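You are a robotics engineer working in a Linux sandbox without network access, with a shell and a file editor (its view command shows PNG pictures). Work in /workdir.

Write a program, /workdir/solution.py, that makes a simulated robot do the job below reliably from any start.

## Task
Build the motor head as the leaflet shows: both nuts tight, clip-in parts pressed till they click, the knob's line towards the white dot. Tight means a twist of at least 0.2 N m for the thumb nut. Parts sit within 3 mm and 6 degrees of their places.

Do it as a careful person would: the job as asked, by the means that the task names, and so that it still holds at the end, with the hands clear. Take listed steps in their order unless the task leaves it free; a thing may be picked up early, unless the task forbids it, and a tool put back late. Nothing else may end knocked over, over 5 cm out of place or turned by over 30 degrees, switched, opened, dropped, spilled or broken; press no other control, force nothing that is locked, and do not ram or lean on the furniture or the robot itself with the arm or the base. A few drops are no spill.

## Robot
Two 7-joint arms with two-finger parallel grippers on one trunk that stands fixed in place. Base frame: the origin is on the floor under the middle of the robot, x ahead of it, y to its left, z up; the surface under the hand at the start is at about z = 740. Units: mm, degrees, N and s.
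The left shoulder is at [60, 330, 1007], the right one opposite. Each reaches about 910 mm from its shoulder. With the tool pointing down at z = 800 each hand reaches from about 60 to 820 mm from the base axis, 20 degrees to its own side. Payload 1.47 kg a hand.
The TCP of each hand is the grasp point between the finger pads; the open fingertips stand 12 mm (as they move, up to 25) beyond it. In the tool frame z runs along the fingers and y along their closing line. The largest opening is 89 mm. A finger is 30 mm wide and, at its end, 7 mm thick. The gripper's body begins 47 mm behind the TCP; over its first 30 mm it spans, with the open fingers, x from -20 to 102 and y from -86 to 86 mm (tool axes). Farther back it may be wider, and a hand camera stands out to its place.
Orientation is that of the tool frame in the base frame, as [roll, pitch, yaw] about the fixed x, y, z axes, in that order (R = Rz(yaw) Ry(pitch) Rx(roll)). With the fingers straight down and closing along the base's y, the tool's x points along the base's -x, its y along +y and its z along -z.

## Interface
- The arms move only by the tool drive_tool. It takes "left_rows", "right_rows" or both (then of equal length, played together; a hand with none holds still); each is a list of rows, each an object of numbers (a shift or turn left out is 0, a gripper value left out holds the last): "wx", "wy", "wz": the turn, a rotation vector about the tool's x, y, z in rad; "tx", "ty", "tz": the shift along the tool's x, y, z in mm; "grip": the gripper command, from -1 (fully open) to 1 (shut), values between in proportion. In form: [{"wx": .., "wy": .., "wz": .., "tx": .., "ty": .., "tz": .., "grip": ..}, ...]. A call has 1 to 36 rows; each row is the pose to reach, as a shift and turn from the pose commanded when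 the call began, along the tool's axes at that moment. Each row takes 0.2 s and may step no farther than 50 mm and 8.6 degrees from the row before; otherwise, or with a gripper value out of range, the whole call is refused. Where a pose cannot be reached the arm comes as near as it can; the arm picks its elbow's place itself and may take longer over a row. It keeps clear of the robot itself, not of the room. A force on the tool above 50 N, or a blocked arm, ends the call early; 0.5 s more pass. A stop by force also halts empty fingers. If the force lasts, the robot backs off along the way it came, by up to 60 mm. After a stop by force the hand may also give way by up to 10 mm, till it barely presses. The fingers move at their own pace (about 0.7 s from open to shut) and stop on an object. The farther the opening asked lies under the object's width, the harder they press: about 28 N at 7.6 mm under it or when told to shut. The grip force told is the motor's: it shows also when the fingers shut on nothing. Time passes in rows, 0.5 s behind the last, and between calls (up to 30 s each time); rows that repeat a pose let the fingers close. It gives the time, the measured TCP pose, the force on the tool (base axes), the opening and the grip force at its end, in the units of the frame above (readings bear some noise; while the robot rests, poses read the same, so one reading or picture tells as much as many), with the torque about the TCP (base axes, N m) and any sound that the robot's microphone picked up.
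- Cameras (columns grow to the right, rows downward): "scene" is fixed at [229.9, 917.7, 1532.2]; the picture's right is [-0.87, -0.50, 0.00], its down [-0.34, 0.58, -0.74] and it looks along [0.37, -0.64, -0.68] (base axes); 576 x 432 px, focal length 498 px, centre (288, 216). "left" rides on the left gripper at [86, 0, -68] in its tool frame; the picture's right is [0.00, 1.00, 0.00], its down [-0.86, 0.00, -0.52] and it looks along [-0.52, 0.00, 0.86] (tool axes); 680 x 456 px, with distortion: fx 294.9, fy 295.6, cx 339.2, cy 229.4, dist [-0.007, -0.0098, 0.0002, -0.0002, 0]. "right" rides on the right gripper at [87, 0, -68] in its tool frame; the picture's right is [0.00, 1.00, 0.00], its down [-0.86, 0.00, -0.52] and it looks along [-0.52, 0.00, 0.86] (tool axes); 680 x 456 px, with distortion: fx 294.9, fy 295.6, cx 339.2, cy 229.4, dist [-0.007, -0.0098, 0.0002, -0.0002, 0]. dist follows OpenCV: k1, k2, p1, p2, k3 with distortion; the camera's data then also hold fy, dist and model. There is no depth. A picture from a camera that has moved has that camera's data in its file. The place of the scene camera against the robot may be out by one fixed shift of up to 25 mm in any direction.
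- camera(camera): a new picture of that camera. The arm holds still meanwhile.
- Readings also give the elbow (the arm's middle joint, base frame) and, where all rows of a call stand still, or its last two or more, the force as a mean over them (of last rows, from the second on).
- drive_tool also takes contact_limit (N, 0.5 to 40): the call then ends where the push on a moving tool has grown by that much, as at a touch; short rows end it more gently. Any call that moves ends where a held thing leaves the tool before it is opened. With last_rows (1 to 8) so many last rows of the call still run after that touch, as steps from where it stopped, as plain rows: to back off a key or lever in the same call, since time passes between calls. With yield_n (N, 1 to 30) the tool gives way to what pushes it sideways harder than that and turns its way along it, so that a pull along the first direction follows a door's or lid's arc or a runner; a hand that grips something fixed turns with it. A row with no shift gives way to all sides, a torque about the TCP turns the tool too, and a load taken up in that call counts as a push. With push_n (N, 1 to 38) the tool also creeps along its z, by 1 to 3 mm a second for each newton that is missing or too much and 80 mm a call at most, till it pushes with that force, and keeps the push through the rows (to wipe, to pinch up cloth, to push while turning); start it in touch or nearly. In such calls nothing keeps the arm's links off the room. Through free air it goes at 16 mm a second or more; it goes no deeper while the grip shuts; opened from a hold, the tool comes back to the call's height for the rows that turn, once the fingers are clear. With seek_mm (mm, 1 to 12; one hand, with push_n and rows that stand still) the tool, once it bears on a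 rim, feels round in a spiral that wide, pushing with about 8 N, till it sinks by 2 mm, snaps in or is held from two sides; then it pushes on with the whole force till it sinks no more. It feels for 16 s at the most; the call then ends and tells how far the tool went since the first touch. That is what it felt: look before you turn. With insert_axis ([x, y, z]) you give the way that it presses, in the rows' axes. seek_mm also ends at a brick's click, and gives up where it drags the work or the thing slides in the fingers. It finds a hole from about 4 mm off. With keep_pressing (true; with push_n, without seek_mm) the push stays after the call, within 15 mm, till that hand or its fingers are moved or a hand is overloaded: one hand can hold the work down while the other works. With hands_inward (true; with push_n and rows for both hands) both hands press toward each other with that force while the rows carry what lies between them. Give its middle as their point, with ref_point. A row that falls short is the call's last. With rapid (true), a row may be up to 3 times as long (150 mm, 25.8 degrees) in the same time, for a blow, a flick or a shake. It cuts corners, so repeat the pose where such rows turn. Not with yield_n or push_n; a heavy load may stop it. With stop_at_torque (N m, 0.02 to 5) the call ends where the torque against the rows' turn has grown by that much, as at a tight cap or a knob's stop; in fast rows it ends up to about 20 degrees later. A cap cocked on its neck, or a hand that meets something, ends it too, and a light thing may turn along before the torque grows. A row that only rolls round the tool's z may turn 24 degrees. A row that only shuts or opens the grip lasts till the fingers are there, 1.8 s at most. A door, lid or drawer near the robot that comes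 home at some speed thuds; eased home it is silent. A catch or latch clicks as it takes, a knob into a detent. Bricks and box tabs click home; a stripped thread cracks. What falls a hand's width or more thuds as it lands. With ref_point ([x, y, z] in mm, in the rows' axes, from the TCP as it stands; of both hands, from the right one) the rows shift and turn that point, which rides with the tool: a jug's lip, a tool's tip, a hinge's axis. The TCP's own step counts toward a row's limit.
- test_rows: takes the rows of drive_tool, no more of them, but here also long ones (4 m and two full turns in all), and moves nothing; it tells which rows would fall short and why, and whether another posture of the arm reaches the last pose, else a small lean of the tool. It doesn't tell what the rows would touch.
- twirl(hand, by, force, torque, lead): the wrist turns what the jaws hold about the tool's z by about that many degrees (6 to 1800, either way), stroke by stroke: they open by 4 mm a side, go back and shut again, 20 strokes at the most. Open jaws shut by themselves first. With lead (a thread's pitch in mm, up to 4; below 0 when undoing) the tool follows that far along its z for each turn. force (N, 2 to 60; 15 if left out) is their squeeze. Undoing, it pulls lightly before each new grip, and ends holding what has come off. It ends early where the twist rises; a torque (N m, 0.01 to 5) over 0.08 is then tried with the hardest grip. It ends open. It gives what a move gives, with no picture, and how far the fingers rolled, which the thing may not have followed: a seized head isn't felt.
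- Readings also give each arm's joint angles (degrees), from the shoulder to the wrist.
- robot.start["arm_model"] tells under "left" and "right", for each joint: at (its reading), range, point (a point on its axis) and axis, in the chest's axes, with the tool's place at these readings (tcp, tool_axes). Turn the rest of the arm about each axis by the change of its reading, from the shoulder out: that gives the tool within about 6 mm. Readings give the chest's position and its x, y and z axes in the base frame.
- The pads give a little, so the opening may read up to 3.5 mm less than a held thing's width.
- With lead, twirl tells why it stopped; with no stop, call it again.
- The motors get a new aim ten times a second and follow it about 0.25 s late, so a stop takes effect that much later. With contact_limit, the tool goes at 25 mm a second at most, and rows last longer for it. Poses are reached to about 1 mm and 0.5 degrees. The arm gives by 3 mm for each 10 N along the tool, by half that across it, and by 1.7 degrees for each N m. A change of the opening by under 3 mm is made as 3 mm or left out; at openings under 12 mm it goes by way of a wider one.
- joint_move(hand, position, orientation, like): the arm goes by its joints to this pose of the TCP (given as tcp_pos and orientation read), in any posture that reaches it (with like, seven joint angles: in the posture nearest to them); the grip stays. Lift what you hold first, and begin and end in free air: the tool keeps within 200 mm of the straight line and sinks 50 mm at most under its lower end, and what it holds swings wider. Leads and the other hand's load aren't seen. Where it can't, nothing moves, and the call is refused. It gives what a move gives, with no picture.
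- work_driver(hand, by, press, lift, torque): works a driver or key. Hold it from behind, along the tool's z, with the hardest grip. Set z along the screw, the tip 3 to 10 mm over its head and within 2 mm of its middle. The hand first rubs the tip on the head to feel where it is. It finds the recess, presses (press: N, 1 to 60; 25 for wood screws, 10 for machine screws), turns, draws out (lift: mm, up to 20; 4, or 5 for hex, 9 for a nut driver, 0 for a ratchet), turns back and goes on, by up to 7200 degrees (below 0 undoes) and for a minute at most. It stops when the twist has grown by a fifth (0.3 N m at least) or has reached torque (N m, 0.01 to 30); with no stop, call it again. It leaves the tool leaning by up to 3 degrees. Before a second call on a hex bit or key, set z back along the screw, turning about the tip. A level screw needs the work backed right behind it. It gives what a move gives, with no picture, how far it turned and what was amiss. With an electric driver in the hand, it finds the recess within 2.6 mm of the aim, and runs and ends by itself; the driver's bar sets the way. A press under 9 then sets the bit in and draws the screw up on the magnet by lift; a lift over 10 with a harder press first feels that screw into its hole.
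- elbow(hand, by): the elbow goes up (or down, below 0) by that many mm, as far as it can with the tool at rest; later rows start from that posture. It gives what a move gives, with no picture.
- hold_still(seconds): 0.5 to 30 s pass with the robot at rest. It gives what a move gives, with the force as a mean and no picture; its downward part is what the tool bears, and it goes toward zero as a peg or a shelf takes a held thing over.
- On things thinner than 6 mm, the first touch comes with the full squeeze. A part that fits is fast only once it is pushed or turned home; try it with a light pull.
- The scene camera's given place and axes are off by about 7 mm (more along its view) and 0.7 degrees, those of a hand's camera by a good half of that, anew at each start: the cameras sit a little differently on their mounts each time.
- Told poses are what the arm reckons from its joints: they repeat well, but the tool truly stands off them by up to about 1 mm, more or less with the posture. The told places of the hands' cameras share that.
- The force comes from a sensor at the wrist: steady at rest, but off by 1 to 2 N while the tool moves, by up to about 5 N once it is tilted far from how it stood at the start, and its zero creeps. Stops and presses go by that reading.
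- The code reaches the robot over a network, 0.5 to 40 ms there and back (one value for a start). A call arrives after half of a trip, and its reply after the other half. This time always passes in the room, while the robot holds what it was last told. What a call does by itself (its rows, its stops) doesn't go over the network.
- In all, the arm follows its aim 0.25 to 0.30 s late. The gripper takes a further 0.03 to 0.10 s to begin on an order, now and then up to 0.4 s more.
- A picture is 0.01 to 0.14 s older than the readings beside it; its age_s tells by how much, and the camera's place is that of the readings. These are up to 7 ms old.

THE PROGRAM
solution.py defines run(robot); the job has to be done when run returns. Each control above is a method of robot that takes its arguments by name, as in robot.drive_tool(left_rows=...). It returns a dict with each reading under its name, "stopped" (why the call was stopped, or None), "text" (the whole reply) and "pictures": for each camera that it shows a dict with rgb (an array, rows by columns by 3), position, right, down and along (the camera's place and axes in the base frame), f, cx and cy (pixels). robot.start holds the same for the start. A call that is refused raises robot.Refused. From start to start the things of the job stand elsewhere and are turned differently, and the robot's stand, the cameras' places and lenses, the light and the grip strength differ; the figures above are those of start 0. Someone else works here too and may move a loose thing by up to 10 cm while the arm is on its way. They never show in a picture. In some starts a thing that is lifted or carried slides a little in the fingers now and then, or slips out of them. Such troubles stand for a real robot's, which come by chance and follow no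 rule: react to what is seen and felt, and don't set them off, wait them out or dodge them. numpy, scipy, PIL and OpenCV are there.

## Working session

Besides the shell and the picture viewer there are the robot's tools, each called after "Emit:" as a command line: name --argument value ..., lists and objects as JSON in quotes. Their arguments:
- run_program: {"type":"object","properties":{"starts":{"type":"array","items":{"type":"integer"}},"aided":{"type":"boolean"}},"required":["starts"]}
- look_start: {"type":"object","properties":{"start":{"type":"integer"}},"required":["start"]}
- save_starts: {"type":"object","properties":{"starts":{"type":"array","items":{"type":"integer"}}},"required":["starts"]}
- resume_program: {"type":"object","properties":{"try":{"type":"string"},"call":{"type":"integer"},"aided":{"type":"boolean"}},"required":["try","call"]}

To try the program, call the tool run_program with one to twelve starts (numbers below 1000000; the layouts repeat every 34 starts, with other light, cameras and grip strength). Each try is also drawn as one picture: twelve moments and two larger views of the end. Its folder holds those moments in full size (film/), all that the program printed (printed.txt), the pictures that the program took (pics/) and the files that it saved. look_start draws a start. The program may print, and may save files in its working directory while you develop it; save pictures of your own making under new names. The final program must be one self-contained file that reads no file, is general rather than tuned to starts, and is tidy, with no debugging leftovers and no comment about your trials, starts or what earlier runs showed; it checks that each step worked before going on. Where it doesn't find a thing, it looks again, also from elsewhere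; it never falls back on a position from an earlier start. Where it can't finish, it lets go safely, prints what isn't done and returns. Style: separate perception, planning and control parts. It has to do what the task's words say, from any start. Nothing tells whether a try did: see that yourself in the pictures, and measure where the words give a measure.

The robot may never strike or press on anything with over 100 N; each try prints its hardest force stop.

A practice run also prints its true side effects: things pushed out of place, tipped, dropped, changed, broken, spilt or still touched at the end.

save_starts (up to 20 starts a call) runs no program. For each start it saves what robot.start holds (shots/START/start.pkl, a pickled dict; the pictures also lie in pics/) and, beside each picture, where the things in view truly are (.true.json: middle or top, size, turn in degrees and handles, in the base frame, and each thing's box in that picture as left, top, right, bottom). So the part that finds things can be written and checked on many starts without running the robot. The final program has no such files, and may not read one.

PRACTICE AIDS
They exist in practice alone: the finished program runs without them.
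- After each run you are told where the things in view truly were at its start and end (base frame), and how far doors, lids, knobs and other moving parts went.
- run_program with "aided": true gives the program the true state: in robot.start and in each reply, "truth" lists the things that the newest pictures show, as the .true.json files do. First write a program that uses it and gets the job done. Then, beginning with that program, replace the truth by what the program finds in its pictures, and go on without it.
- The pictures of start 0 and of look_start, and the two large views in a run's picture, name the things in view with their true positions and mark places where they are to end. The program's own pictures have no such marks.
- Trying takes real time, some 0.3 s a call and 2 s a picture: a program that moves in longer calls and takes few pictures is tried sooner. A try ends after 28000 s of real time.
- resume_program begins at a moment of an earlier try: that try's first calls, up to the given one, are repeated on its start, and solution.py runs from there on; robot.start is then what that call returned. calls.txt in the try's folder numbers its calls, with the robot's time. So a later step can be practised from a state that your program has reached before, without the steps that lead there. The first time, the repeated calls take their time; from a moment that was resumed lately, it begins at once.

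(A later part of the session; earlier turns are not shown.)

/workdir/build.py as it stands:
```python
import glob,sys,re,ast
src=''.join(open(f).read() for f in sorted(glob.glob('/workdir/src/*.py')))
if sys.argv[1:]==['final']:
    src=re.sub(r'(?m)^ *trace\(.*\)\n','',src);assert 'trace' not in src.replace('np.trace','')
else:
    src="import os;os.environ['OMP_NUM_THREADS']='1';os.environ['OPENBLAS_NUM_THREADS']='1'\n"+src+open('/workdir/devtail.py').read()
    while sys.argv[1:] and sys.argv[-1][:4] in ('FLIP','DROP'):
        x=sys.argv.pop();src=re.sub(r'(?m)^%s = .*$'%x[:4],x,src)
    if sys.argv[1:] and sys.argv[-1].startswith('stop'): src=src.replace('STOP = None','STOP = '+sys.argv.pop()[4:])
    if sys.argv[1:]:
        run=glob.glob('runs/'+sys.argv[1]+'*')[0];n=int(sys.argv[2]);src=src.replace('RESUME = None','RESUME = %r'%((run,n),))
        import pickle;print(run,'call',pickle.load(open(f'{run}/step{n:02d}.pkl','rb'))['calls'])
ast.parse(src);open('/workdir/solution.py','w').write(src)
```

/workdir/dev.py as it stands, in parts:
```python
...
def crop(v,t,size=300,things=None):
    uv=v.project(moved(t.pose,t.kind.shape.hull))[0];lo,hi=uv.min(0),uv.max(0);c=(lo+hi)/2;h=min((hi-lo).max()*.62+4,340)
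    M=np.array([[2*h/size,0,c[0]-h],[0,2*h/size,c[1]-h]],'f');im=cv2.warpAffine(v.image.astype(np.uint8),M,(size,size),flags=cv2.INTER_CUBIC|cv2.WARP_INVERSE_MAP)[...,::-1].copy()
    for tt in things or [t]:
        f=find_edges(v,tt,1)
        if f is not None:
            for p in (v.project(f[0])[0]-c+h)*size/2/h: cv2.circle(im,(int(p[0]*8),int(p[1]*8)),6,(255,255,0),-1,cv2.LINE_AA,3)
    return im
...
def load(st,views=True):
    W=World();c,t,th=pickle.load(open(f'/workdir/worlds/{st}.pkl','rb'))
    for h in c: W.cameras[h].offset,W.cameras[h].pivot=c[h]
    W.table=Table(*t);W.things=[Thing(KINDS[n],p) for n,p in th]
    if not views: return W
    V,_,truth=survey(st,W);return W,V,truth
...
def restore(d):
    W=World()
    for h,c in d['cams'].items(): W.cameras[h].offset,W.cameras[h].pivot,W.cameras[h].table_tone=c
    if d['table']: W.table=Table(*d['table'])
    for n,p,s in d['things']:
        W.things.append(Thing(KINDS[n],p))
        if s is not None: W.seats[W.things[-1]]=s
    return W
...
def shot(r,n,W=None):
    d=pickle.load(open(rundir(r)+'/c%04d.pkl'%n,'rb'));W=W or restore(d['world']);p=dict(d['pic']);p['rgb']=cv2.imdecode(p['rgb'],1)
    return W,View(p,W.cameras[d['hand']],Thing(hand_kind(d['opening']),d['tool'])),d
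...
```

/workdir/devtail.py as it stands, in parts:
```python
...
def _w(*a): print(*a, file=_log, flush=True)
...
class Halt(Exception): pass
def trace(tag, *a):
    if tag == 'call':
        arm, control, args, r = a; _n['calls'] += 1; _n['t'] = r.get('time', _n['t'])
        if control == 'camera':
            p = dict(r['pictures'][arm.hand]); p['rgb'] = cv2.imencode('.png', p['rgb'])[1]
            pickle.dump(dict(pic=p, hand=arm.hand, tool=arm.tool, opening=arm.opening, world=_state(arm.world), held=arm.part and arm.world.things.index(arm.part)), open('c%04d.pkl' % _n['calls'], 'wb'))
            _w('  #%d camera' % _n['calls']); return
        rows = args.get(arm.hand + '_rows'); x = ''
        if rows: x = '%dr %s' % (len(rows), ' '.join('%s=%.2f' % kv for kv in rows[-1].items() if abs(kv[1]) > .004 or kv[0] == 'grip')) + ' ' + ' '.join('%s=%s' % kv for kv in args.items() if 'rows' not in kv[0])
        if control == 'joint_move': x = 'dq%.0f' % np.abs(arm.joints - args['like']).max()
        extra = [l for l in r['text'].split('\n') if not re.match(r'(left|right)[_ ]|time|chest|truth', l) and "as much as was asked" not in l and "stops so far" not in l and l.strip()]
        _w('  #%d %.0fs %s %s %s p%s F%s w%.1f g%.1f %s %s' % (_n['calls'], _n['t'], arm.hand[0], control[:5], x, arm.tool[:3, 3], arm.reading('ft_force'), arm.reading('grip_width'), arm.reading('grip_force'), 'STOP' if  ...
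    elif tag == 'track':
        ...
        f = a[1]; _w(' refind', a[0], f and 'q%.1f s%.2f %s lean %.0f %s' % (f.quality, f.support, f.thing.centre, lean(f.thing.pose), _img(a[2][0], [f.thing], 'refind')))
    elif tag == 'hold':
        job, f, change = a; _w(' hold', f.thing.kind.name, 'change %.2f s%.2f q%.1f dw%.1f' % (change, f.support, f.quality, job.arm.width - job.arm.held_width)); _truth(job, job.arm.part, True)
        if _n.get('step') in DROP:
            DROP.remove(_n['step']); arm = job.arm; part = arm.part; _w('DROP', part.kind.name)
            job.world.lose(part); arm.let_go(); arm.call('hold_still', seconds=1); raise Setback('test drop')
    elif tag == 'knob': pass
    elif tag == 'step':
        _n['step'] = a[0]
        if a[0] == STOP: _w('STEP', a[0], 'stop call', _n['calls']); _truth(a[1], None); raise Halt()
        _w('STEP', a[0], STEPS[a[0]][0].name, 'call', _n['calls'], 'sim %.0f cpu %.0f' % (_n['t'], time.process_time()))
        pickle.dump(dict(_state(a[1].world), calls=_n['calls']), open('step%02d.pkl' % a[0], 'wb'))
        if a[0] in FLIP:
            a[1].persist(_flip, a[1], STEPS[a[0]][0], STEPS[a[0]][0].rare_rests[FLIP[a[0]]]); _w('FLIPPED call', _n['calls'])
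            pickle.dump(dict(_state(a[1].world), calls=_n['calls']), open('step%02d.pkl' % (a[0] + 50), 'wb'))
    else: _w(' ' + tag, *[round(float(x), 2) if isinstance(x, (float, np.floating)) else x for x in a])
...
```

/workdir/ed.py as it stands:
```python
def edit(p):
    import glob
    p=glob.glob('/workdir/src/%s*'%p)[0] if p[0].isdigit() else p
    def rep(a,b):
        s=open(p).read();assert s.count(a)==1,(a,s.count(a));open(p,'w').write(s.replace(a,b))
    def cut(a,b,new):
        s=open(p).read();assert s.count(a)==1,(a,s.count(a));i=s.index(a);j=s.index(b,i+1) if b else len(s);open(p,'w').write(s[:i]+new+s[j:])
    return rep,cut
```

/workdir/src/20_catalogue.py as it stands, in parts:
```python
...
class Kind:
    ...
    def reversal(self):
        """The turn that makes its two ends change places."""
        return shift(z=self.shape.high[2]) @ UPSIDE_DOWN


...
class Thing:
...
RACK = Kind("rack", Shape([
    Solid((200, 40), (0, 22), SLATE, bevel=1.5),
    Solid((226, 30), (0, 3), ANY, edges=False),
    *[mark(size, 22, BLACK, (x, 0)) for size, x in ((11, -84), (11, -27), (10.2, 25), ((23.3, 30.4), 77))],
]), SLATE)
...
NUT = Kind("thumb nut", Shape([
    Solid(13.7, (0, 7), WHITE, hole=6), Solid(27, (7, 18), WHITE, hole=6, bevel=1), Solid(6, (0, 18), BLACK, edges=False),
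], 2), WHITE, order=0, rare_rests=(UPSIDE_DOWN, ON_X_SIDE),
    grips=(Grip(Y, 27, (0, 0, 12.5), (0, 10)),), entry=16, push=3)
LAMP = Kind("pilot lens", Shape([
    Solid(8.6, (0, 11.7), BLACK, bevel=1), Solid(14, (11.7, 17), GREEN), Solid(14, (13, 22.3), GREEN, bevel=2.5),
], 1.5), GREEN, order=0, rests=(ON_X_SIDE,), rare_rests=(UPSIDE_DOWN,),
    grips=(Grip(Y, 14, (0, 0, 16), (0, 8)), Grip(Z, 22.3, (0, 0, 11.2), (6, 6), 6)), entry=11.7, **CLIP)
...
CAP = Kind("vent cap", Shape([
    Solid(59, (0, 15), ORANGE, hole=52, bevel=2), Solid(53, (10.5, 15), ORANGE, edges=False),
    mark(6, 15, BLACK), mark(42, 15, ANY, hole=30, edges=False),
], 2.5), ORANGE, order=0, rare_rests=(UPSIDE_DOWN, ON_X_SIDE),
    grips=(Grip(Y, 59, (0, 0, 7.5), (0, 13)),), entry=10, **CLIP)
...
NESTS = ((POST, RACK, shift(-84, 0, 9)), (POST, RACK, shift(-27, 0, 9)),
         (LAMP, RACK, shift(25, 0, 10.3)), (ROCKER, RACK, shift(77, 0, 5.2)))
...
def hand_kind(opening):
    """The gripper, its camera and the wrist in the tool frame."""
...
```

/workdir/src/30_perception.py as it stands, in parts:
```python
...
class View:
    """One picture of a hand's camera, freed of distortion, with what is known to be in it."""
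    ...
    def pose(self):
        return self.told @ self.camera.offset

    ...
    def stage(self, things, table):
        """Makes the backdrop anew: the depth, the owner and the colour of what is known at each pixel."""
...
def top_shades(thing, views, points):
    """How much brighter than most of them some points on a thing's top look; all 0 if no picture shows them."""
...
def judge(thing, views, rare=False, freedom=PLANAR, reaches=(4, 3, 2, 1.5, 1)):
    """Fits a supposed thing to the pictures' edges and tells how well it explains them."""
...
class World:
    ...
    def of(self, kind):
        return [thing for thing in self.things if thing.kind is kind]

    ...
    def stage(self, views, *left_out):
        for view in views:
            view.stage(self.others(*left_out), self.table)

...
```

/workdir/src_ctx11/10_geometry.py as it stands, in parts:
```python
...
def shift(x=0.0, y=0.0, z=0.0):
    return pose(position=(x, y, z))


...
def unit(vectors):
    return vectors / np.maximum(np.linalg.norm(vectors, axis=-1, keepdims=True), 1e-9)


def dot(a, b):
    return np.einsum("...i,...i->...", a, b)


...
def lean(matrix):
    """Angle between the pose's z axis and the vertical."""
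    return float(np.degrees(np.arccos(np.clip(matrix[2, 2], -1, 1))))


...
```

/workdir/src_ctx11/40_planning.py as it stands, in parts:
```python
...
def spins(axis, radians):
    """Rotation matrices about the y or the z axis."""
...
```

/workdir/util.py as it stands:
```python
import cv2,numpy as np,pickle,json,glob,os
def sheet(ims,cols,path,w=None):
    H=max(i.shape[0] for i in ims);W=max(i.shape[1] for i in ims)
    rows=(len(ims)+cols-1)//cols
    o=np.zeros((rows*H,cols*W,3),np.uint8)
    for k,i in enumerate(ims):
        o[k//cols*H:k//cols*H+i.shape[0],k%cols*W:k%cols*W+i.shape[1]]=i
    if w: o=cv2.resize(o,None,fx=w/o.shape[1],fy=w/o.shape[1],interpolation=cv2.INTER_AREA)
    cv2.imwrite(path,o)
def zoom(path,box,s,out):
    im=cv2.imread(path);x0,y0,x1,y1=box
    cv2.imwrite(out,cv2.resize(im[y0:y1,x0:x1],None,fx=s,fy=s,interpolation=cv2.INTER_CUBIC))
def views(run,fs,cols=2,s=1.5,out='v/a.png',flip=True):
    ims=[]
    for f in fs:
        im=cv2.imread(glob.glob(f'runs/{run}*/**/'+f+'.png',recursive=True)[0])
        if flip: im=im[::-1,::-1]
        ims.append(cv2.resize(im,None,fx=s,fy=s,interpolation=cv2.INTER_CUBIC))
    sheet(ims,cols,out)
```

```bash
cd /workdir && (nohup ./py t_survey.py $(seq 34 67) > v/survey.txt 2>&1 &) ; ./py - <<'E'
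from ed import edit
rep,cut=edit('/workdir/devtail.py')
rep("""        if control == 'camera':
            p = dict""","""        if _n['calls'] - _n.get('first', _n['calls']) > 330: _w('TOO LONG'); raise Halt()
        if control == 'camera':
            p = dict""")
rep("""        _n['step'] = a[0]
""","""        _n['step'] = a[0]; _n['first'] = _n['calls']
""")
E
./py build.py 035_start79 8 'FLIP={14:0,15:0,16:0,18:0,19:0}'
```

```text
runs/035_start79 call 387
```

Emit:
resume_program --try "035_start79" --call 387 --aided true

```text
start 79: the program ran to its end; ended at 3165 s after 1025 calls; force stops 0; side effects: none; picture: runs/041_start79/film.png
truly, at the start (base frame, mm): head deck middle [606.0, 130.0, 818.0], turned -90.0 degrees; motor gasket middle [698.0, -269.0, 745.0], turned -96.0 degrees; built motor middle [700.0, -125.0, 796.0], turned -82.0 degrees; motor mount middle [689.0, -398.0, 747.0], turned 127.0 degrees; exhaust filter middle [817.0, -233.0, 770.0], turned 52.0 degrees; head cover middle [681.0, 542.0, 814.0], turned -11.0 degrees; air filter pad middle [423.0, 282.0, 747.0], turned 58.0 degrees; silencer block middle [563.0, -241.0, 773.0], turned -157.0 degrees; silencer block middle [597.0, -371.0, 773.0], turned -94.0 degrees; cord post middle [509.0, 361.0, 749.0], turned 157.0 degrees; cord post middle [735.0, 351.0, 749.0], turned 20.0 degrees; speed board middle [579.0, -119.0, 748.0], turned -159.0 degrees; round capacitor middle [394.0, -165.0, 751.0], turned 26.0 degrees; square relay middle [520.0, -132.0, 755.0], turned -90.0 degrees; thumb nut middle [410.0, 446.0, 749.0], turned 32.0 degrees; thumb nut middle [470.0, -92.0, 749.0], turned 143.0 degrees
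truly, at the end (base frame, mm): head deck middle [606.0, 130.0, 818.0], turned -90.0 degrees; built motor middle [606.0, 131.0, 814.0], turned -90.0 degrees; head cover middle [606.0, 130.0, 822.0], turned -90.0 degrees; air filter pad middle [606.0, 130.0, 887.0], turned -76.0 degrees; cord post middle [606.0, -14.0, 765.0], turned -150.0 degrees; thumb nut middle [667.0, 69.0, 889.0], turned 19.0 degrees; thumb nut middle [667.0, 191.0, 889.0], turned -10.0 degrees; red rocker middle [546.0, 172.0, 878.0], turned -90.0 degrees; pilot lens middle [528.0, 130.0, 880.0], turned -179.0 degrees; speed knob middle [548.0, 86.0, 889.0], turned -90.0 degrees; air grille middle [541.0, 405.0, 746.0], turned -126.0 degrees; clip-in handle middle [460.0, -211.0, 753.0], turned -89.0 degrees; leaflet middle [928.0, 149.0, 873.0], turned -84.0 degrees
Setback: the gasket isn't where it was.
Setback: the vent cap has been moved.
Setback: the vent cap didn't go into its place.
Setback: the vent cap didn't go into its place.
Setback: the vent cap didn't go into its place.
```

```bash
cd /workdir; grep -E "^(STEP|TRANSFER|SETBACK|FLIP|NOFLIP|DROP|TOO| refind| TRUE| set down)" runs/041_start79/log.txt | cut -c1-170; cat v/survey.txt | cut -c1-200
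```

```text
STEP 8 gasket call 388 sim 829 cpu 1
TRANSFER gasket [ 696.73 -268.88  745.  ] lean 0 right tilt 0>0 w21 to deck
SETBACK the gasket isn't where it was call 395
TRANSFER gasket [ 759.12 -303.97  745.  ] lean 0 right tilt 0>0 w21 to deck
 TRUE gasket [607. 130. 757.] in deck [ 0.  1. 12.] yaw 7.0 tilt 0.0 model off [-0.2 -0.7 -0. ]
STEP 9 motor call 431 sim 910 cpu 13
TRANSFER motor [ 699.72 -125.36  796.25] lean 0 right tilt 15>15 w60 to deck
 TRUE motor [606. 131. 814.] in deck [-1.   0.  17.8] yaw 0.0 tilt 0.0 model off [-0.1 -0.7  0.2]
STEP 10 motor mount call 464 sim 977 cpu 21
TRANSFER motor mount [ 688.03 -397.91  747.5 ] lean 0 right tilt 15>15 w42 to motor
 TRUE motor mount [606. 131. 864.] in deck [ -1.    0.  116.5] yaw -96.0 tilt 0.0 model off [ 0.2 -0.5 -0. ]
STEP 11 cover call 502 sim 1046 cpu 27
TRANSFER cover [680.74 541.13 814.25] lean 0 left tilt 0>0 w52 to deck
 TRUE cover [606. 131. 823.] in deck [-1.   0.   8.8] yaw 0.0 tilt 0.0 model off [ 0.5 -1.2 -0.8]
STEP 12 thumb nut call 548 sim 1118 cpu 35
TRANSFER thumb nut [468.75 -91.65 749.  ] lean 0 left tilt 0>0 w27 to cover
 TRUE thumb nut [667. 191. 889.] in deck [-61.  61. 140.] yaw 80.0 tilt 0.0 model off [ 0.6  0.2 -0. ]
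STEP 13 thumb nut call 592 sim 1344 cpu 40
TRANSFER thumb nut [409.77 445.73 749.  ] lean 0 left tilt 0>0 w27 to cover
 TRUE thumb nut [667.  69. 889.] in deck [ 61.  61. 140.] yaw 109.0 tilt 0.0 model off [-0.2  1.  -0. ]
STEP 14 pilot lens call 634 sim 1553 cpu 45
TRANSFER pilot lens [394.75 -62.62 747.  ] lean 90 left tilt 0>0 w14 to table [500.57 -39.66 747.  ]
 set down -0.2
TRANSFER pilot lens [495. -30. 747.] lean 90 left tilt 0>0 w14 to table [500.57 -39.66 747.  ]
 set down 0.1
TRANSFER pilot lens [495. -30. 747.] lean 90 left tilt 0>0 w14 to table [500.58 -39.66 747.  ]
 set down -0.0
TRANSFER pilot lens [495. -30. 747.] lean 90 left tilt 0>0 w14 to table [500.57 -39.66 747.  ]
 set down -0.1
TRANSFER pilot lens [495. -30. 747.] lean 90 left tilt 0>0 w14 to table [500.57 -39.66 747.  ]
 set down -0.5
 refind pilot lens q5.0 s0.87 [495.43 -29.94 747.  ] lean 90 i069_refind
 TRUE pilot lens [496. -30. 747.] in deck [ 160.  -110.    -4.2] yaw 30.0 tilt 90.0 model off [-0.6  0.   0. ]
FLIPPED call 740
TRANSFER pilot lens [495.45 -29.95 747.  ] lean 90 right tilt 0>90 w14 to cover
 TRUE pilot lens [528. 130. 880.] in deck [ -0.  -78.  128.8] yaw -89.0 tilt 0.0 model off [ 0.4  0.2 -0.6]
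STEP 15 rocker call 782 sim 1876 cpu 92
TRANSFER rocker [429.81  53.25 757.7 ] lean 0 left tilt 60>22 w18 to table [521.19 335.72 754.21]
 set down 0.05
TRANSFER rocker [515.   325.   755.95] lean 82 left tilt 68>30 w22 to table [515. 330. 765.]
 set down 1.06
 refind rocker q4.3 s0.92 [514.93 329.91 752.5 ] lean 180 i085_refind
 refind rocker q4.3 s0.91 [514.84 330.45 752.5 ] lean 180 i090_refind
FLIPPED call 847
TRANSFER rocker [514.84 330.45 752.5 ] lean 180 left tilt 30>68 w22 to table [521.19 410.72 754.21]
 set down 0.48
TRANSFER rocker [515.   400.   755.95] lean 82 right tilt 52>30 w26 to cover
 TRUE rocker [546. 172. 878.] in deck [-42.  -60.  125.5] yaw 0.0 tilt 0.0 model off [-0.1 -0.6 -0.5]
STEP 16 knob call 910 sim 2151 cpu 139
TRANSFER knob [402.95 356.13 748.9 ] lean 0 left tilt 60>30 w30 to table [512.71 359.45 754.5 ]
 set down -0.08
 refind knob q4.6 s0.90 [505.2  355.86 754.5 ] lean 90 i105_refind
TRANSFER knob [505.2  355.88 754.5 ] lean 90 left tilt 30>60 w30 to table [505.  355.  757.8]
 set down 1.19
 refind knob q5.2 s0.92 [505.58 355.05 748.9 ] lean 180 i112_refind
 refind knob q5.0 s0.91 [505.42 355.33 748.9 ] lean 180 i116_refind
 TRUE knob [506. 355. 749.] in deck [-225.  -100.     0.1] yaw -31.0 tilt 180.0 model off [-0.6  0.3 -0.1]
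FLIPPED call 976
TRANSFER knob [505.42 355.33 748.9 ] lean 180 left tilt 15>75 w30 to table [436.1 -85.  754.5]
 set down 0.42
 refind knob q4.3 s0.75 [446.02 -83.42 755.99] lean 87 i123_refind
TRANSFER knob [445.6  -83.48 754.5 ] lean 90 left tilt 30>60 w30 to cover
 TRUE knob [548.  86. 889.] in deck [ 44.  -58.  140.1] yaw 0.0 tilt 0.0 model off [ 0.1 -0.9  0.1]
STEP 17 air filter pad call 1050 sim 2502 cpu 303
TRANSFER air filter pad [422.75 281.96 747.5 ] lean 0 left tilt 0>0 w41 to cover
 TRUE air filter pad [606. 130. 887.] in deck [  0.    0.  139.5] yaw 14.0 tilt 0.0 model off [-0.9  0.6  0.5]
STEP 18 vent cap call 1080 sim 2554 cpu 308
TRANSFER vent cap [437.86 520.59 747.5 ] lean 0 left tilt 30>60 w59 to table [501.25 526.5  769.5 ]
 set down 2.16
 refind vent cap q5.3 s0.81 [505.17 522.39 769.5 ] lean 90 i141_refind
TRANSFER vent cap [505.26 522.23 769.5 ] lean 90 left tilt 30>60 w59 to table [505. 520. 755.]
 set down -0.5
 refind vent cap q6.5 s0.84 [504.61 520.51 746.41] lean 176 i145_refind
 refind vent cap q6.5 s0.82 [504.55 520.58 746.81] lean 176 i146_refind
 TRUE vent cap [505. 521. 746.] in deck [-391.  -101.    -1.5] yaw 45.0 tilt 180.0 model off [-0.4 -0.4  0.8]
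FLIPPED call 1141
TRANSFER vent cap [504.55 520.58 746.81] lean 176 left tilt 34>60 w59 to table [578.75 513.5  769.5 ]
 set down 1.5
TRANSFER vent cap [561.92 555.56 769.5 ] lean 90 left tilt 30>60 w59 to cover
SETBACK the vent cap has been moved call 1171
 refind vent cap q5.6 s0.78 [554.12 555.66 747.5 ] lean 0 i151_refind
TRANSFER vent cap [554.12 555.66 747.5 ] lean 0 left tilt 0>0 w59 to cover
SETBACK the vent cap didn't go into its place call 1241
 set down 0.1
TRANSFER vent cap [509.94 394.27 747.5 ] lean 0 left tilt 0>0 w59 to cover
SETBACK the vent cap didn't go into its place call 1320
 set down -0.4
TRANSFER vent cap [569.42 412.89 747.5 ] lean 0 left tilt 0>0 w59 to cover
SETBACK the vent cap didn't go into its place call 1399
 set down -0.2
TOO LONG
34 57 [] speed board q3.4 s0.84 l0 e0; L0.78
35 51 [] gasket q6.6 s0.91 l0 e3; silencer q3.2 s0.90 l0 e1; L0.91
36 42 [] exhaust filter q2.3 s0.37 l90 e46; L0.85
37 48 [] L0.89
38 44 [] L0.78
39 59 [] L0.82
40 46 [] L0.79
41 58 [] L0.93
42 49 [] L0.81
43 55 [] L0.84; CHANGED pilot lens 11
44 40 [] L0.92
45 47 [] L0.88
46 55 [] L0.92
47 66 [] L0.81
48 67 [] L0.86
49 63 [] L0.86
50 58 [] L0.86
51 59 [] L0.74
52 58 [] L0.89
53 60 [] L0.81
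54 70 [] L0.83
55 68 [] speed board q3.4 s0.82 l0 e2; L0.89
56 67 [] L0.80
57 72 [] vent cap q3.2 s0.90 l0 e-1; L0.90
58 85 [] speed board q3.3 s0.73 l0 e1; silencer q3.1 s0.80 l0 e1; L0.67
59 67 [] L0.80
60 57 [] L0.83
61 60 [] L0.79
62 58 [] L0.91
63 68 [] L0.88
64 57 [] L0.54
65 47 [] L0.86
66 48 [] gasket q5.8 s0.75 l0 e3; exhaust filter q4.7 s0.80 l0 e3; motor mount q6.0 s0.82 l0 e3; L0.82; CHANGED motor 2
67 49 [] L0.81
```

```bash
cd /workdir && awk '/SETBACK the vent cap has been moved/,/call 1241/' runs/041_start79/log.txt | cut -c1-190 | grep -vE "drive 2r|drive 3r|joint" | head -90; grep -hE "peck vent cap|lowered vent|felt vent" runs/03[45]*/log.txt | cut -c1-90 | head -70
```

```text
SETBACK the vent cap has been moved call 1171
 DIFF vent cap [554. 556. 746.] in deck [-426.   -52.    -1.5] yaw 126.0 tilt 180.0 model off [ 7.9 -0.4 23.5]
  #1173 2760s l drive 4r tx=-7.48 tz=-13.00  p[553.8 564.8 956.5] F[ 0.2 -0.5 -0.7] w88.7 g0.1  
  #1175 camera
  #1177 camera
  #1179 camera
 track vent cap q4.6 s0.52 d[-0.44 -0.01  0.  ] r[-0.    0.    0.47] i150_vent_cap
 refind vent cap q5.6 s0.78 [554.12 555.66 747.5 ] lean 0 i151_refind
 known 24970.34 0.52 46201.55
TRANSFER vent cap [554.12 555.66 747.5 ] lean 0 left tilt 0>0 w59 to cover
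  #1181 camera
 track vent cap q5.1 s0.76 d[0.2  0.74 0.  ] r[0. 0. 0.] i152_vent_cap
  #1182 2782s l drive 29r tx=0.74 ty=-0.22 tz=131.97 contact_limit=6 p[554.1 556.  802.5] F[ 0.2 -0.3 -0.5] w88.7 g0.1  
  #1183 camera
 track vent cap q5.0 s0.75 d[0.47 0.12 0.  ] r[0. 0. 0.] i153_vent_cap
  #1186 2786s l drive 9r tz=36.00 contact_limit=5 p[554.5 556.7 767.1] F[ 0.1 -0.5 -0.7] w68.8 g0.1  
  #1187 2788s l drive 5r tz=4.00 contact_limit=5 p[554.8 557.  762.7] F[ 0.1 -0.5 -0.6] w68.8 g0.0  
  #1189 2791s l drive 5r tz=-20.00  p[554.7 556.6 783.3] F[ 0.2 -0.5 -0.9] w58.7 g27.8  
  #1190 2793s l drive 9r tx=0.02 ty=-0.12 tz=-163.02  p[554.6 556.9 946.1] F[ 0.  -0.6 -0.9] w58.7 g27.9  
  #1192 camera
 track cover q4.2 s0.86 d[ 0.67 -0.8  -0.  ] r[0.   0.   0.08] i154_cover
 hand vent cap q5.4 s0.67 d[-0.01 -0.24 -0.01] r[ 0.02  2.1  -0.  ]; q5.6 s0.72 d[-0.02 -0.33 -0.02] r[ 0.02  2.15 -0.  ]; i155_hand
 hold vent cap change 0.41 s0.67 q5.4 dw0.0
 HELD vent cap true-model in tool [-1.9  0.5  1.4] tilt 180/0 yaw -141.0/-179.9
  #1195 camera
 track cover q4.3 s0.90 d[-0.   -0.24  0.  ] r[0.   0.   0.03] i156_cover
 hand vent cap q5.4 s0.63 d[-0.03 -0.37 -0.03] r[ 0.08  1.55 -0.  ]; q5.6 s0.73 d[-0.09 -0.47 -0.1 ] r[ 0.07  1.94 -0.  ]; i157_hand
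 hold vent cap change 0.40 s0.63 q5.4 dw0.0
 HELD vent cap true-model in tool [-2.5 -0.3  0.3] tilt 180/0 yaw -141.0/-179.8
  #1198 2802s l drive 6r tz=14.00 contact_limit=3.5 p[605.9 129.2 925. ] F[ 0.1 -0.4 -0.7] w58.7 g27.4  
  #1199 2804s l drive 17r tz=19.00 contact_limit=4.0 p[606.3 128.9 920. ] F[ 0.  -0.6  0. ] w58.7 g27.7 STOP 
 peck vent cap aim [0. 0.] at [ 0.13 -0.77 11.1 ] gap 0.0
  #1201 2807s l drive 16r tz=17.10 contact_limit=4.0 p[604.4 128.9 919.9] F[ 0.  -0.4 -0.1] w58.7 g27.9 STOP 
 peck vent cap aim [-0.06  1.12] at [-0.81  0.88 11.  ] gap 0.0
  #1203 2810s l drive 16r tz=17.00 contact_limit=4.0 p[606.3 130.2 919.8] F[ 0.3 -0.3 -0.4] w58.7 g27.6 STOP 
 peck vent cap aim [1.21 0.4 ] at [ 1.26 -0.13 10.9 ] gap 0.0
  #1205 2813s l drive 16r tz=16.90 contact_limit=4.0 p[605.8 127.2 919.5] F[ 0.3 -0.5 -0.3] w58.7 g28.2 STOP 
 peck vent cap aim [-1.43 -0.53] at [-1.6  -1.18 10.6 ] gap 0.0
  #1207 2816s l drive 15r tz=16.60 contact_limit=4.0 p[607.3 128.6 919.9] F[ 0.2 -0.6 -0.4] w58.7 g28.0 STOP 
 peck vent cap aim [ 0.09 -1.67] at [ 0.36 -1.79 11.  ] gap 0.0
  #1209 2819s l drive 16r tz=17.00 contact_limit=4.0 p[604.6 127.8 920. ] F[ 0.2 -0.6 -0.2] w58.7 g28.1 STOP 
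 peck vent cap aim [-1.71  0.47] at [-1.67  0.16 11.1 ] gap 0.0
  #1211 2822s l drive 16r tz=17.10 contact_limit=4.0 p[604.6 130.7 920.1] F[ 0.4 -0.5  0. ] w58.7 g27.4 STOP 
 peck vent cap aim [0.81 1.61] at [ 0.85  1.59 11.2 ] gap 0.0
  #1213 2824s l drive 16r tz=17.20 contact_limit=4.0 p[607.7 130.  919.8] F[ 0.2 -0.5 -0.2] w58.7 g27.8 STOP 
 peck vent cap aim [ 1.74 -1.02] at [ 1.78 -1.45 10.9 ] gap 0.0
  #1214 2826s l drive 4r tx=2.85 ty=-1.05 tz=-3.00  p[606.9 126.3 922.7] F[ 0.1 -0.4 -0.7] w58.7 g27.8  
  #1215 2828s l drive 16r tz=16.90 contact_limit=4.0 p[606.9 126.5 919.9] F[ 0.3 -0.4 -0.3] w58.7 g27.6 STOP 
 peck vent cap aim [-1.12 -2.08] at [-1.66 -2.48 11.  ] gap 0.0
  #1216 2829s l drive 4r tx=0.21 ty=3.91 tz=-3.00  p[603.6 129.2 922.4] F[ 0.3 -0.6 -0.7] w58.7 g27.4  
  #1217 2831s l drive 16r tz=17.00 contact_limit=4.0 p[604.  128.9 919.9] F[ 0.2 -0.6 -0.2] w58.7 g27.5 STOP 
 peck vent cap aim [-1.33  1.83] at [-1.01  1.22 11.  ] gap 0.0
  #1218 2832s l drive 4r tx=-3.66 ty=-1.37 tz=-3.00  p[606.3 131.1 922.6] F[ 0.  -0.5 -0.8] w58.7 g28.4  
  #1219 2834s l drive 16r tz=17.00 contact_limit=4.0 p[606.9 130.9 920. ] F[-0.1 -0.4 -0.2] w58.7 g27.2 STOP 
 peck vent cap aim [2.33 0.46] at [ 2.16 -0.31 11.1 ] gap 0.0
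  #1220 2835s l drive 4r tx=2.35 ty=2.11 tz=-3.00  p[603.9 130.3 922.8] F[ 0.1 -0.3 -0.8] w58.7 g28.5  
  #1221 2837s l drive 16r tz=17.10 contact_limit=4.0 p[603.5 130.2 919.8] F[ 0.1 -0.2 -0.1] w58.7 g27.5 STOP 
 peck vent cap aim [-0.03  2.57] at [-0.13  2.3  10.9 ] gap 0.0
  #1222 2838s l drive 4r tx=2.73 ty=-3.28 tz=-3.00  p[605.2 126.2 922.8] F[ 0.1 -0.4 -0.9] w58.7 g27.4  
  #1223 2840s l drive 16r tz=16.90 contact_limit=4.0 p[605.  126.4 919.7] F[ 0.2 -0.5 -0.1] w58.7 g27.2 STOP 
 peck vent cap aim [-2.76 -0.71] at [-2.69 -0.88 10.8 ] gap 0.0
  #1224 2842s l drive 4r tx=-4.81 ty=2.17 tz=-3.00  p[605.3 131.7 922.4] F[ 0.2 -0.4 -0.8] w58.7 g27.5  
  #1225 2843s l drive 15r tz=16.80 contact_limit=4.0 p[605.8 131.3 919.7] F[ 0.2 -0.5 -0.3] w58.7 g27.7 STOP 
 peck vent cap aim [2.05 1.46] at [ 1.96  0.85 10.8 ] gap 0.0
  #1226 2845s l drive 4r tx=0.90 ty=-3.97 tz=-3.00  p[608.  129.3 923. ] F[ 0.1 -0.4 -0.8] w58.7 g28.0  
  #1227 2847s l drive 15r tz=16.80 contact_limit=4.0 p[608.9 128.6 919.6] F[ 0.3 -0.5 -0.4] w58.7 g27.6 STOP 
 peck vent cap aim [ 1.15 -2.51] at [ 1.15 -3.18 10.7 ] gap 0.0
  #1229 2850s l drive 15r tz=16.70 contact_limit=4.0 p[606.9 127.6 919.7] F[ 0.2 -0.5 -0.2] w58.7 g27.9 STOP 
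 peck vent cap aim [-0.5  -1.15] at [-0.7  -1.94 10.8 ] gap 0.0
  #1230 2851s l drive 4r tx=2.14 ty=2.23 tz=-3.00  p[603.6 127.2 922.6] F[ 0.1 -0.3 -0.8] w58.7 g27.6  
  #1231 2853s l drive 15r tz=16.80 contact_limit=4.0 p[604.2 127.1 919.8] F[ 0.  -0.2  0.1] w58.7 g27.7 STOP 
 peck vent cap aim [-2.63  1.09] at [-2.48  0.16 10.9 ] gap 0.0
  #1232 2854s l drive 4r tx=-2.35 ty=-4.13 tz=-3.00  p[608.1 127.7 923.2] F[ 0.1 -0.3 -0.9] w58.7 g27.6  
  #1233 2856s l drive 16r tz=16.90 contact_limit=4.0 p[608.6 127.4 919.7] F[ 0.2 -0.5 -0.1] w58.7 g28.0 STOP 
 peck vent cap aim [-0.28 -3.04] at [-0.04 -3.52 10.8 ] gap 0.0
  #1234 2857s l drive 4r tx=1.86 ty=5.27 tz=-3.00  p[602.4 128.6 922.9] F[ 0.1 -0.4 -0.8] w58.7 g28.1  
  #1235 2859s l drive 15r tz=16.80 contact_limit=4.0 p[603.  128.2 919.8] F[ 0.3 -0.4 -0.1] w58.7 g28.2 STOP 
 peck vent cap aim [-2.14  2.23] at [-2.12  1.74 10.9 ] gap 0.0
  #1236 2860s l drive 4r tx=-3.78 ty=0.43 tz=-3.00  p[604.  131.7 922.7] F[ 0.1 -0.4 -0.8] w58.7 g26.9  
  #1237 2862s l drive 16r tz=16.90 contact_limit=4.0 p[604.3 131.5 919.9] F[ 0.1 -0.5  0. ] w58.7 g27.9 STOP 
 peck vent cap aim [1.65 2.67] at [ 1.39  2.25 11.  ] gap 0.0
  #1238 2863s l drive 4r tx=-1.33 ty=-3.85 tz=-3.00  p[608.5 131.6 922.5] F[ 0.  -0.3 -0.6] w58.7 g27.3  
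  #1239 2865s l drive 16r tz=17.00 contact_limit=4.0 p[608.7 131.3 919.8] F[ 0.1 -0.5  0. ] w58.7 g27.6 STOP 
 peck vent cap aim [ 2.98 -1.18] at [ 3.4  -1.67 10.9 ] gap 0.0
  #1240 2866s l drive 4r tx=3.75 ty=1.03 tz=-3.00  p[605.3 128.7 922.8] F[ 0.2 -0.4 -0.7] w58.7 g27.6  
  #1241 2868s l drive 16r tz=16.90 contact_limit=4.0 p[606.  128.5 919.8] F[ 0.3 -0.4 -0.2] w58.7 g27.8 STOP 
 peck vent cap aim [-0.78 -0.15] at [-0.37 -0.71 10.9 ] gap 0.0
SETBACK the vent cap didn't go into its place call 1241
 peck vent cap aim [0. 0.] at [-0.61  0.38  2.3 ] gap 0.0
 lowered vent cap 2.3
 felt vent cap 0.28 False
 felt vent cap -0.72 True
 peck vent cap aim [0. 0.] at [-0.59 -0.26  6.7 ] gap 0.0
 peck vent cap aim [1.12 0.06] at [ 0.39 -0.16  7.2 ] gap 0.0
 peck vent cap aim [-0.75  1.3 ] at [-0.5   0.37  8.9 ] gap 0.0
 peck vent cap aim [ 0.1  -1.67] at [ 0.08 -1.03  7.6 ] gap 0.0
 peck vent cap aim [1.27 1.3 ] at [0.86 0.22 8.  ] gap 0.0
 lowered vent cap 1.7
 felt vent cap 0.28 False
 felt vent cap -0.82 True
 peck vent cap aim [0. 0.] at [-0.32  0.31  8.8 ] gap 0.0
 peck vent cap aim [ 1.   -0.75] at [ 0.98 -0.59  8.3 ] gap 0.0
 peck vent cap aim [-0.75 -1.25] at [-0.92 -0.69  7.  ] gap 0.0
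 peck vent cap aim [-1.5  0.5] at [-1.42  0.11  3.6 ] gap 0.0
 lowered vent cap 2.1
 felt vent cap 0.28 False
 felt vent cap -0.82 True
 peck vent cap aim [0. 0.] at [-0.44  1.02  6.5 ] gap 0.0
 lowered vent cap 1.7
 felt vent cap -0.22 False
 felt vent cap -1.42 True
 peck vent cap aim [0. 0.] at [-0.29  0.14 -3.1 ] gap 0.0
 lowered vent cap -3.1
 felt vent cap -0.02 False
 felt vent cap -1.12 True
 peck vent cap aim [0. 0.] at [ 0.02 -0.16  8.5 ] gap 0.0
 peck vent cap aim [0.19 1.33] at [-0.68  0.82  7.7 ] gap 0.0
 peck vent cap aim [1.37 0.37] at [0.7  0.02 7.5 ] gap 0.0
 peck vent cap aim [-1.18 -1.05] at [-0.92 -0.2   3.9 ] gap 0.0
 lowered vent cap 2.3
 felt vent cap 0.0 False
 felt vent cap -1.1 True
 peck vent cap aim [0. 0.] at [-0.31 -0.03  2.6 ] gap 0.0
 lowered vent cap 2.2
 felt vent cap 0.15 False
 felt vent cap -1.05 True
 peck vent cap aim [0. 0.] at [-0.11  0.76  8.5 ] gap 0.0
 peck vent cap aim [ 0.22 -1.1 ] at [-0.33 -0.01  8.  ] gap 0.0
 peck vent cap aim [ 1.51 -0.16] at [1.38 0.14 9.5 ] gap 0.0
 peck vent cap aim [-1.58 -0.08] at [-1.14  0.42  2.7 ] gap 0.0
 lowered vent cap 2.2
 felt vent cap -0.05 False
 felt vent cap -1.35 True
 peck vent cap aim [0. 0.] at [0.06 0.5  8.8 ] gap 0.0
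 peck vent cap aim [-0.25 -1.23] at [-0.87 -0.54  2.8 ] gap 0.0
 lowered vent cap 2.5
 felt vent cap 0.0 False
 felt vent cap -1.0 True
 peck vent cap aim [0. 0.] at [-0.33  0.36  5.2 ] gap 0.0
 lowered vent cap 5.0
 felt vent cap 0.1 False
 felt vent cap -1.3 True
 peck vent cap aim [0. 0.] at [-0.55 -0.02  7.3 ] gap 0.0
 peck vent cap aim [ 1.25 -0.06] at [0.77 0.32 7.7 ] gap 0.0
 peck vent cap aim [-0.07 -1.5 ] at [-0.67 -0.41  7.  ] gap 0.0
 peck vent cap aim [-0.69  1.28] at [-0.41  0.67  7.1 ] gap 0.0
 peck vent cap aim [-1.76 -0.17] at [-1.44  0.22  4.4 ] gap 0.0
 lowered vent cap 2.1
 felt vent cap 0.2 False
 felt vent cap -1.0 True
```

```bash
cd /workdir && grep -E "camera" runs/041_start79/log.txt | awk '{n=substr($1,2)} n>1080 && n<1200 {printf "%s ",n}' ; ./py - <<'E'
from dev import *
ims=[];ims2=[]
N=[int(f[-8:-4]) for f in sorted(glob.glob('runs/041_start79/c1*.pkl'))]
a=[n for n in N if n>1080][:2]
side=[n for n in N if n>1080][2:7]
for n in a+side[:1]+side[3:]+[1175,1177,1181,1183,1195]:
    W,v,d=shot('041',n)
    c=(438,520.6,747.5) if n in a else (505,522,769) if n in side else (554.3,556.3,747.5) if n<1190 else W.of(CAP)[0].centre
    t=Thing(CAP,shift(*c)@shift(z=-7.5));v.stage([],None)
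    ims.append(crop(v,t,330,things=[Thing(NUT,shift(0,0,5000))]))
sheet(ims,5,'v/a.png')
E
```

```text
1083 1085 1103 1105 1107 1110 1112 1130 1132 1134 1136 1138 1140 1144 1146 1164 1166 1168 1171 1175 1177 1179 1181 1183 1192 1195 
```

View /workdir/v/a.png

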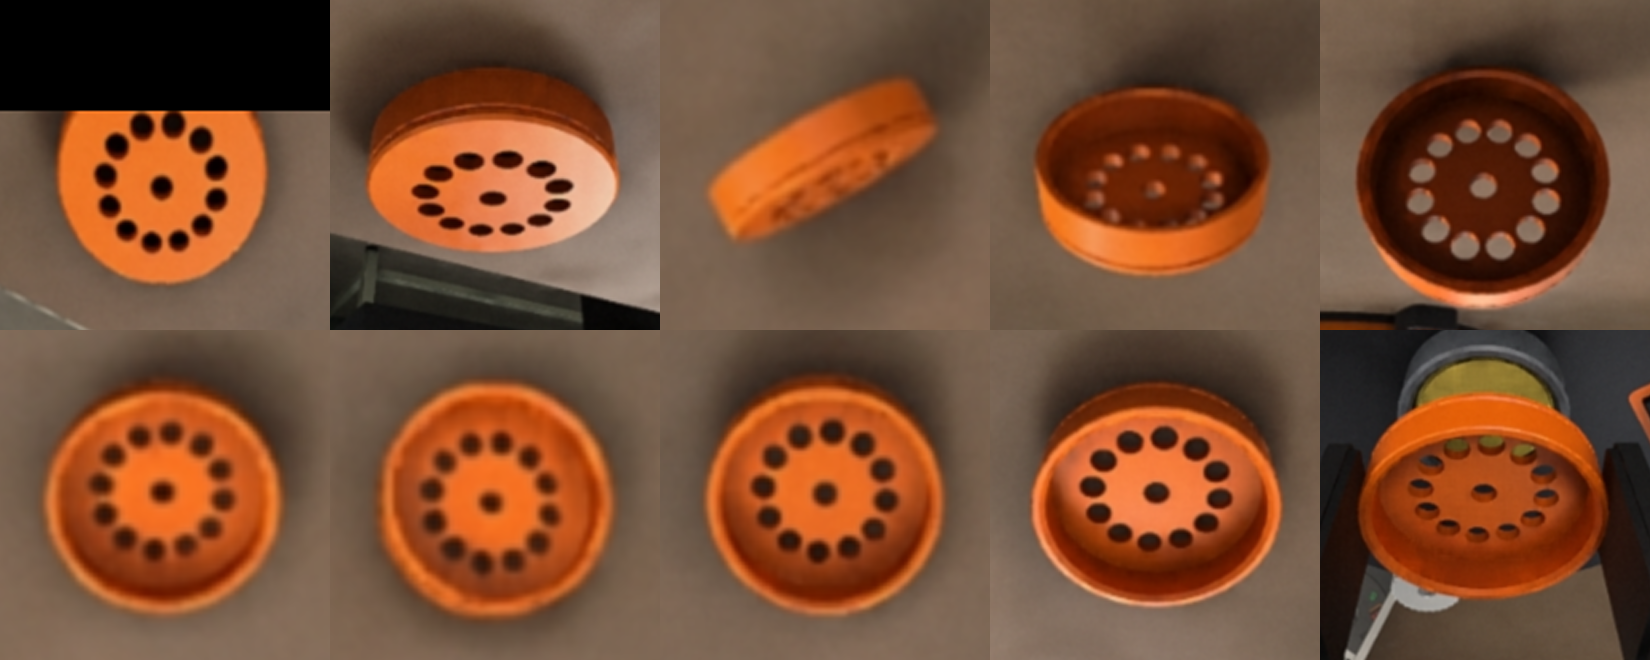

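```bash
cd /workdir && cat > t_cap.py <<'E'
from dev import *
def stat(t,V):
    rings=np.array([22.5,24,27.3])[:,None,None]*spins("z",np.radians(np.arange(0,360,15.0)))[...,1]
    s=top_shades(t,V,rings);return np.median(s[0]-s[2]),np.median(s[1]-s[2])
for r in sorted(glob.glob('runs/03[45]*'))[:12]+['runs/041_start79']:
    out=[]
    for f in sorted(glob.glob(r+'/c*.pkl')):
        d=pickle.load(open(f,'rb'));s=d['world']
        if not s['table']: continue
        W=restore(s);k=W.of(CAP)
        if not k or abs(lean(k[0].pose)-90)<60: continue
        k=k[0];p=d['pic'];l=k.centre-p['position']
        if np.linalg.norm(l)>420 or dot(unit(l),np.array(p['along']))<.8: continue
        p['rgb']=cv2.imdecode(p['rgb'],1);v=View(p,W.cameras[d['hand']],Thing(hand_kind(d['opening']),d['tool']))
        W.stage([v],k);t=Thing(CAP,k.pose@CAP.reversal() if lean(k.pose)>90 else k.pose);g=judge(t,[v]);a=stat(t,[v])
        if a[0] and g.support>.5: out.append('%s%.2f/%.2f@%d'%(f[-8:-4]+':' if '041' in r else '',*a,np.linalg.norm(l)))
    print(r[5:],' '.join(out[-9:] if '041' not in r else out))
E
./py t_cap.py; ./py - <<'E'
from dev import *
W,V,truth=load(43);L=W.of(LAMP)[0];print(L.centre,lean(L.pose),L.pose[:3,2],[t for t in truth if 'lens' in t['name']])
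for n,p in pickle.load(open('worlds_old/43.pkl','rb'))[2]:
    if n=='pilot lens': print(Thing(LAMP,p).centre,lean(p))
print(W.of(RACK)[0].pose@NESTS[2][2])
E
```

```text
034_start92 0.02/0.02@301 0.01/0.00@217 0.01/0.01@269 0.02/0.01@150 0.14/0.13@119 0.13/0.12@119
034_start93 0.00/0.00@268 0.00/0.00@149 0.15/0.12@119 0.15/0.11@119 0.02/0.01@174 0.03/0.03@165
034_start95 0.01/0.00@307 -0.00/-0.00@402 -0.00/-0.00@411 0.02/0.01@365 0.01/0.01@294 -0.00/-0.00@268 0.00/0.00@150 0.19/0.15@119 0.17/0.12@119
034_start97 0.00/0.01@399 0.00/0.01@285 0.00/0.00@183 0.01/0.01@268 0.02/0.01@149 0.05/0.05@119 0.11/0.11@119 0.01/0.01@176 0.04/0.03@167
034_start98 0.02/0.02@305 0.00/0.00@211 -0.00/-0.00@269 0.00/0.00@149 0.13/0.10@119
034_start99 0.02/0.02@352 0.00/0.00@249 0.02/0.02@342 -0.00/-0.00@329 0.04/0.03@387 0.00/0.00@317 -0.00/-0.00@289
035_start73 0.01/0.01@376 0.01/0.01@274 0.01/0.01@368 0.02/0.01@418 0.00/0.00@290 0.00/0.00@190 0.01/0.01@268 0.02/0.02@149 0.14/0.11@119
035_start76 0.01/0.02@312 -0.00/-0.00@227 -0.01/0.00@268 0.01/0.01@149 0.02/0.02@119 -0.01/0.00@119 0.01/0.01@316 0.02/0.01@175 0.02/0.02@166
035_start79 0.01/0.01@356 0.01/0.01@348 -0.00/-0.01@255 0.01/0.00@322 -0.00/-0.00@268 -0.00/-0.00@150 0.14/0.12@120 0.02/0.02@173 0.08/0.06@164
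035_start84 -0.01/-0.00@268 -0.00/-0.00@149 0.14/0.09@119 0.15/0.12@119
035_start86 0.01/0.00@410 0.02/0.02@374 -0.01/-0.01@271 -0.00/-0.01@158 0.01/0.01@386 -0.00/-0.00@268 0.01/0.01@150 -0.00/-0.00@173 0.06/0.04@165
035_start87 0.02/0.02@411 0.00/-0.00@395 0.00/-0.00@395 0.00/0.00@395 0.02/0.02@355 0.04/0.04@279 0.01/0.01@268 0.02/0.01@150 0.10/0.08@119
041_start79 0595:-0.01/-0.01@256 0842:0.01/0.01@400 0846:0.01/0.01@413 0872:0.01/0.01@343 0874:0.00/0.00@230 0940:-0.00/-0.00@322 0942:0.02/0.02@408 0965:0.01/0.01@393 0973:-0.01/-0.01@307 0975:0.03/0.02@396 0979:0.01/0.01@355 1085:0.05/0.06@130 1130:-0.45/-0.52@321 1132:-0.40/-0.49@321 1134:-0.39/-0.41@321 1181:-0.40/-0.47@268 1183:-0.94/-0.85@149 1192:0.00/-0.07@119 1195:-0.05/-0.09@120 1260:-0.34/-0.43@268 1262:-0.73/-0.65@150 1271:-0.50/-0.31@120 1274:-0.50/-0.30@120 1339:-0.51/-0.53@269 1341:-0.85/-0.73@150
[380.02  50.7  747.  ] 90.0 [0.77 0.64 0.  ] []
[387.99  57.86 747.  ] 90.0
[[ -0.     1.     0.   430.01]
 [ -1.    -0.     0.   254.96]
 [  0.     0.     1.   750.3 ]
 [  0.     0.     0.     1.  ]]
```

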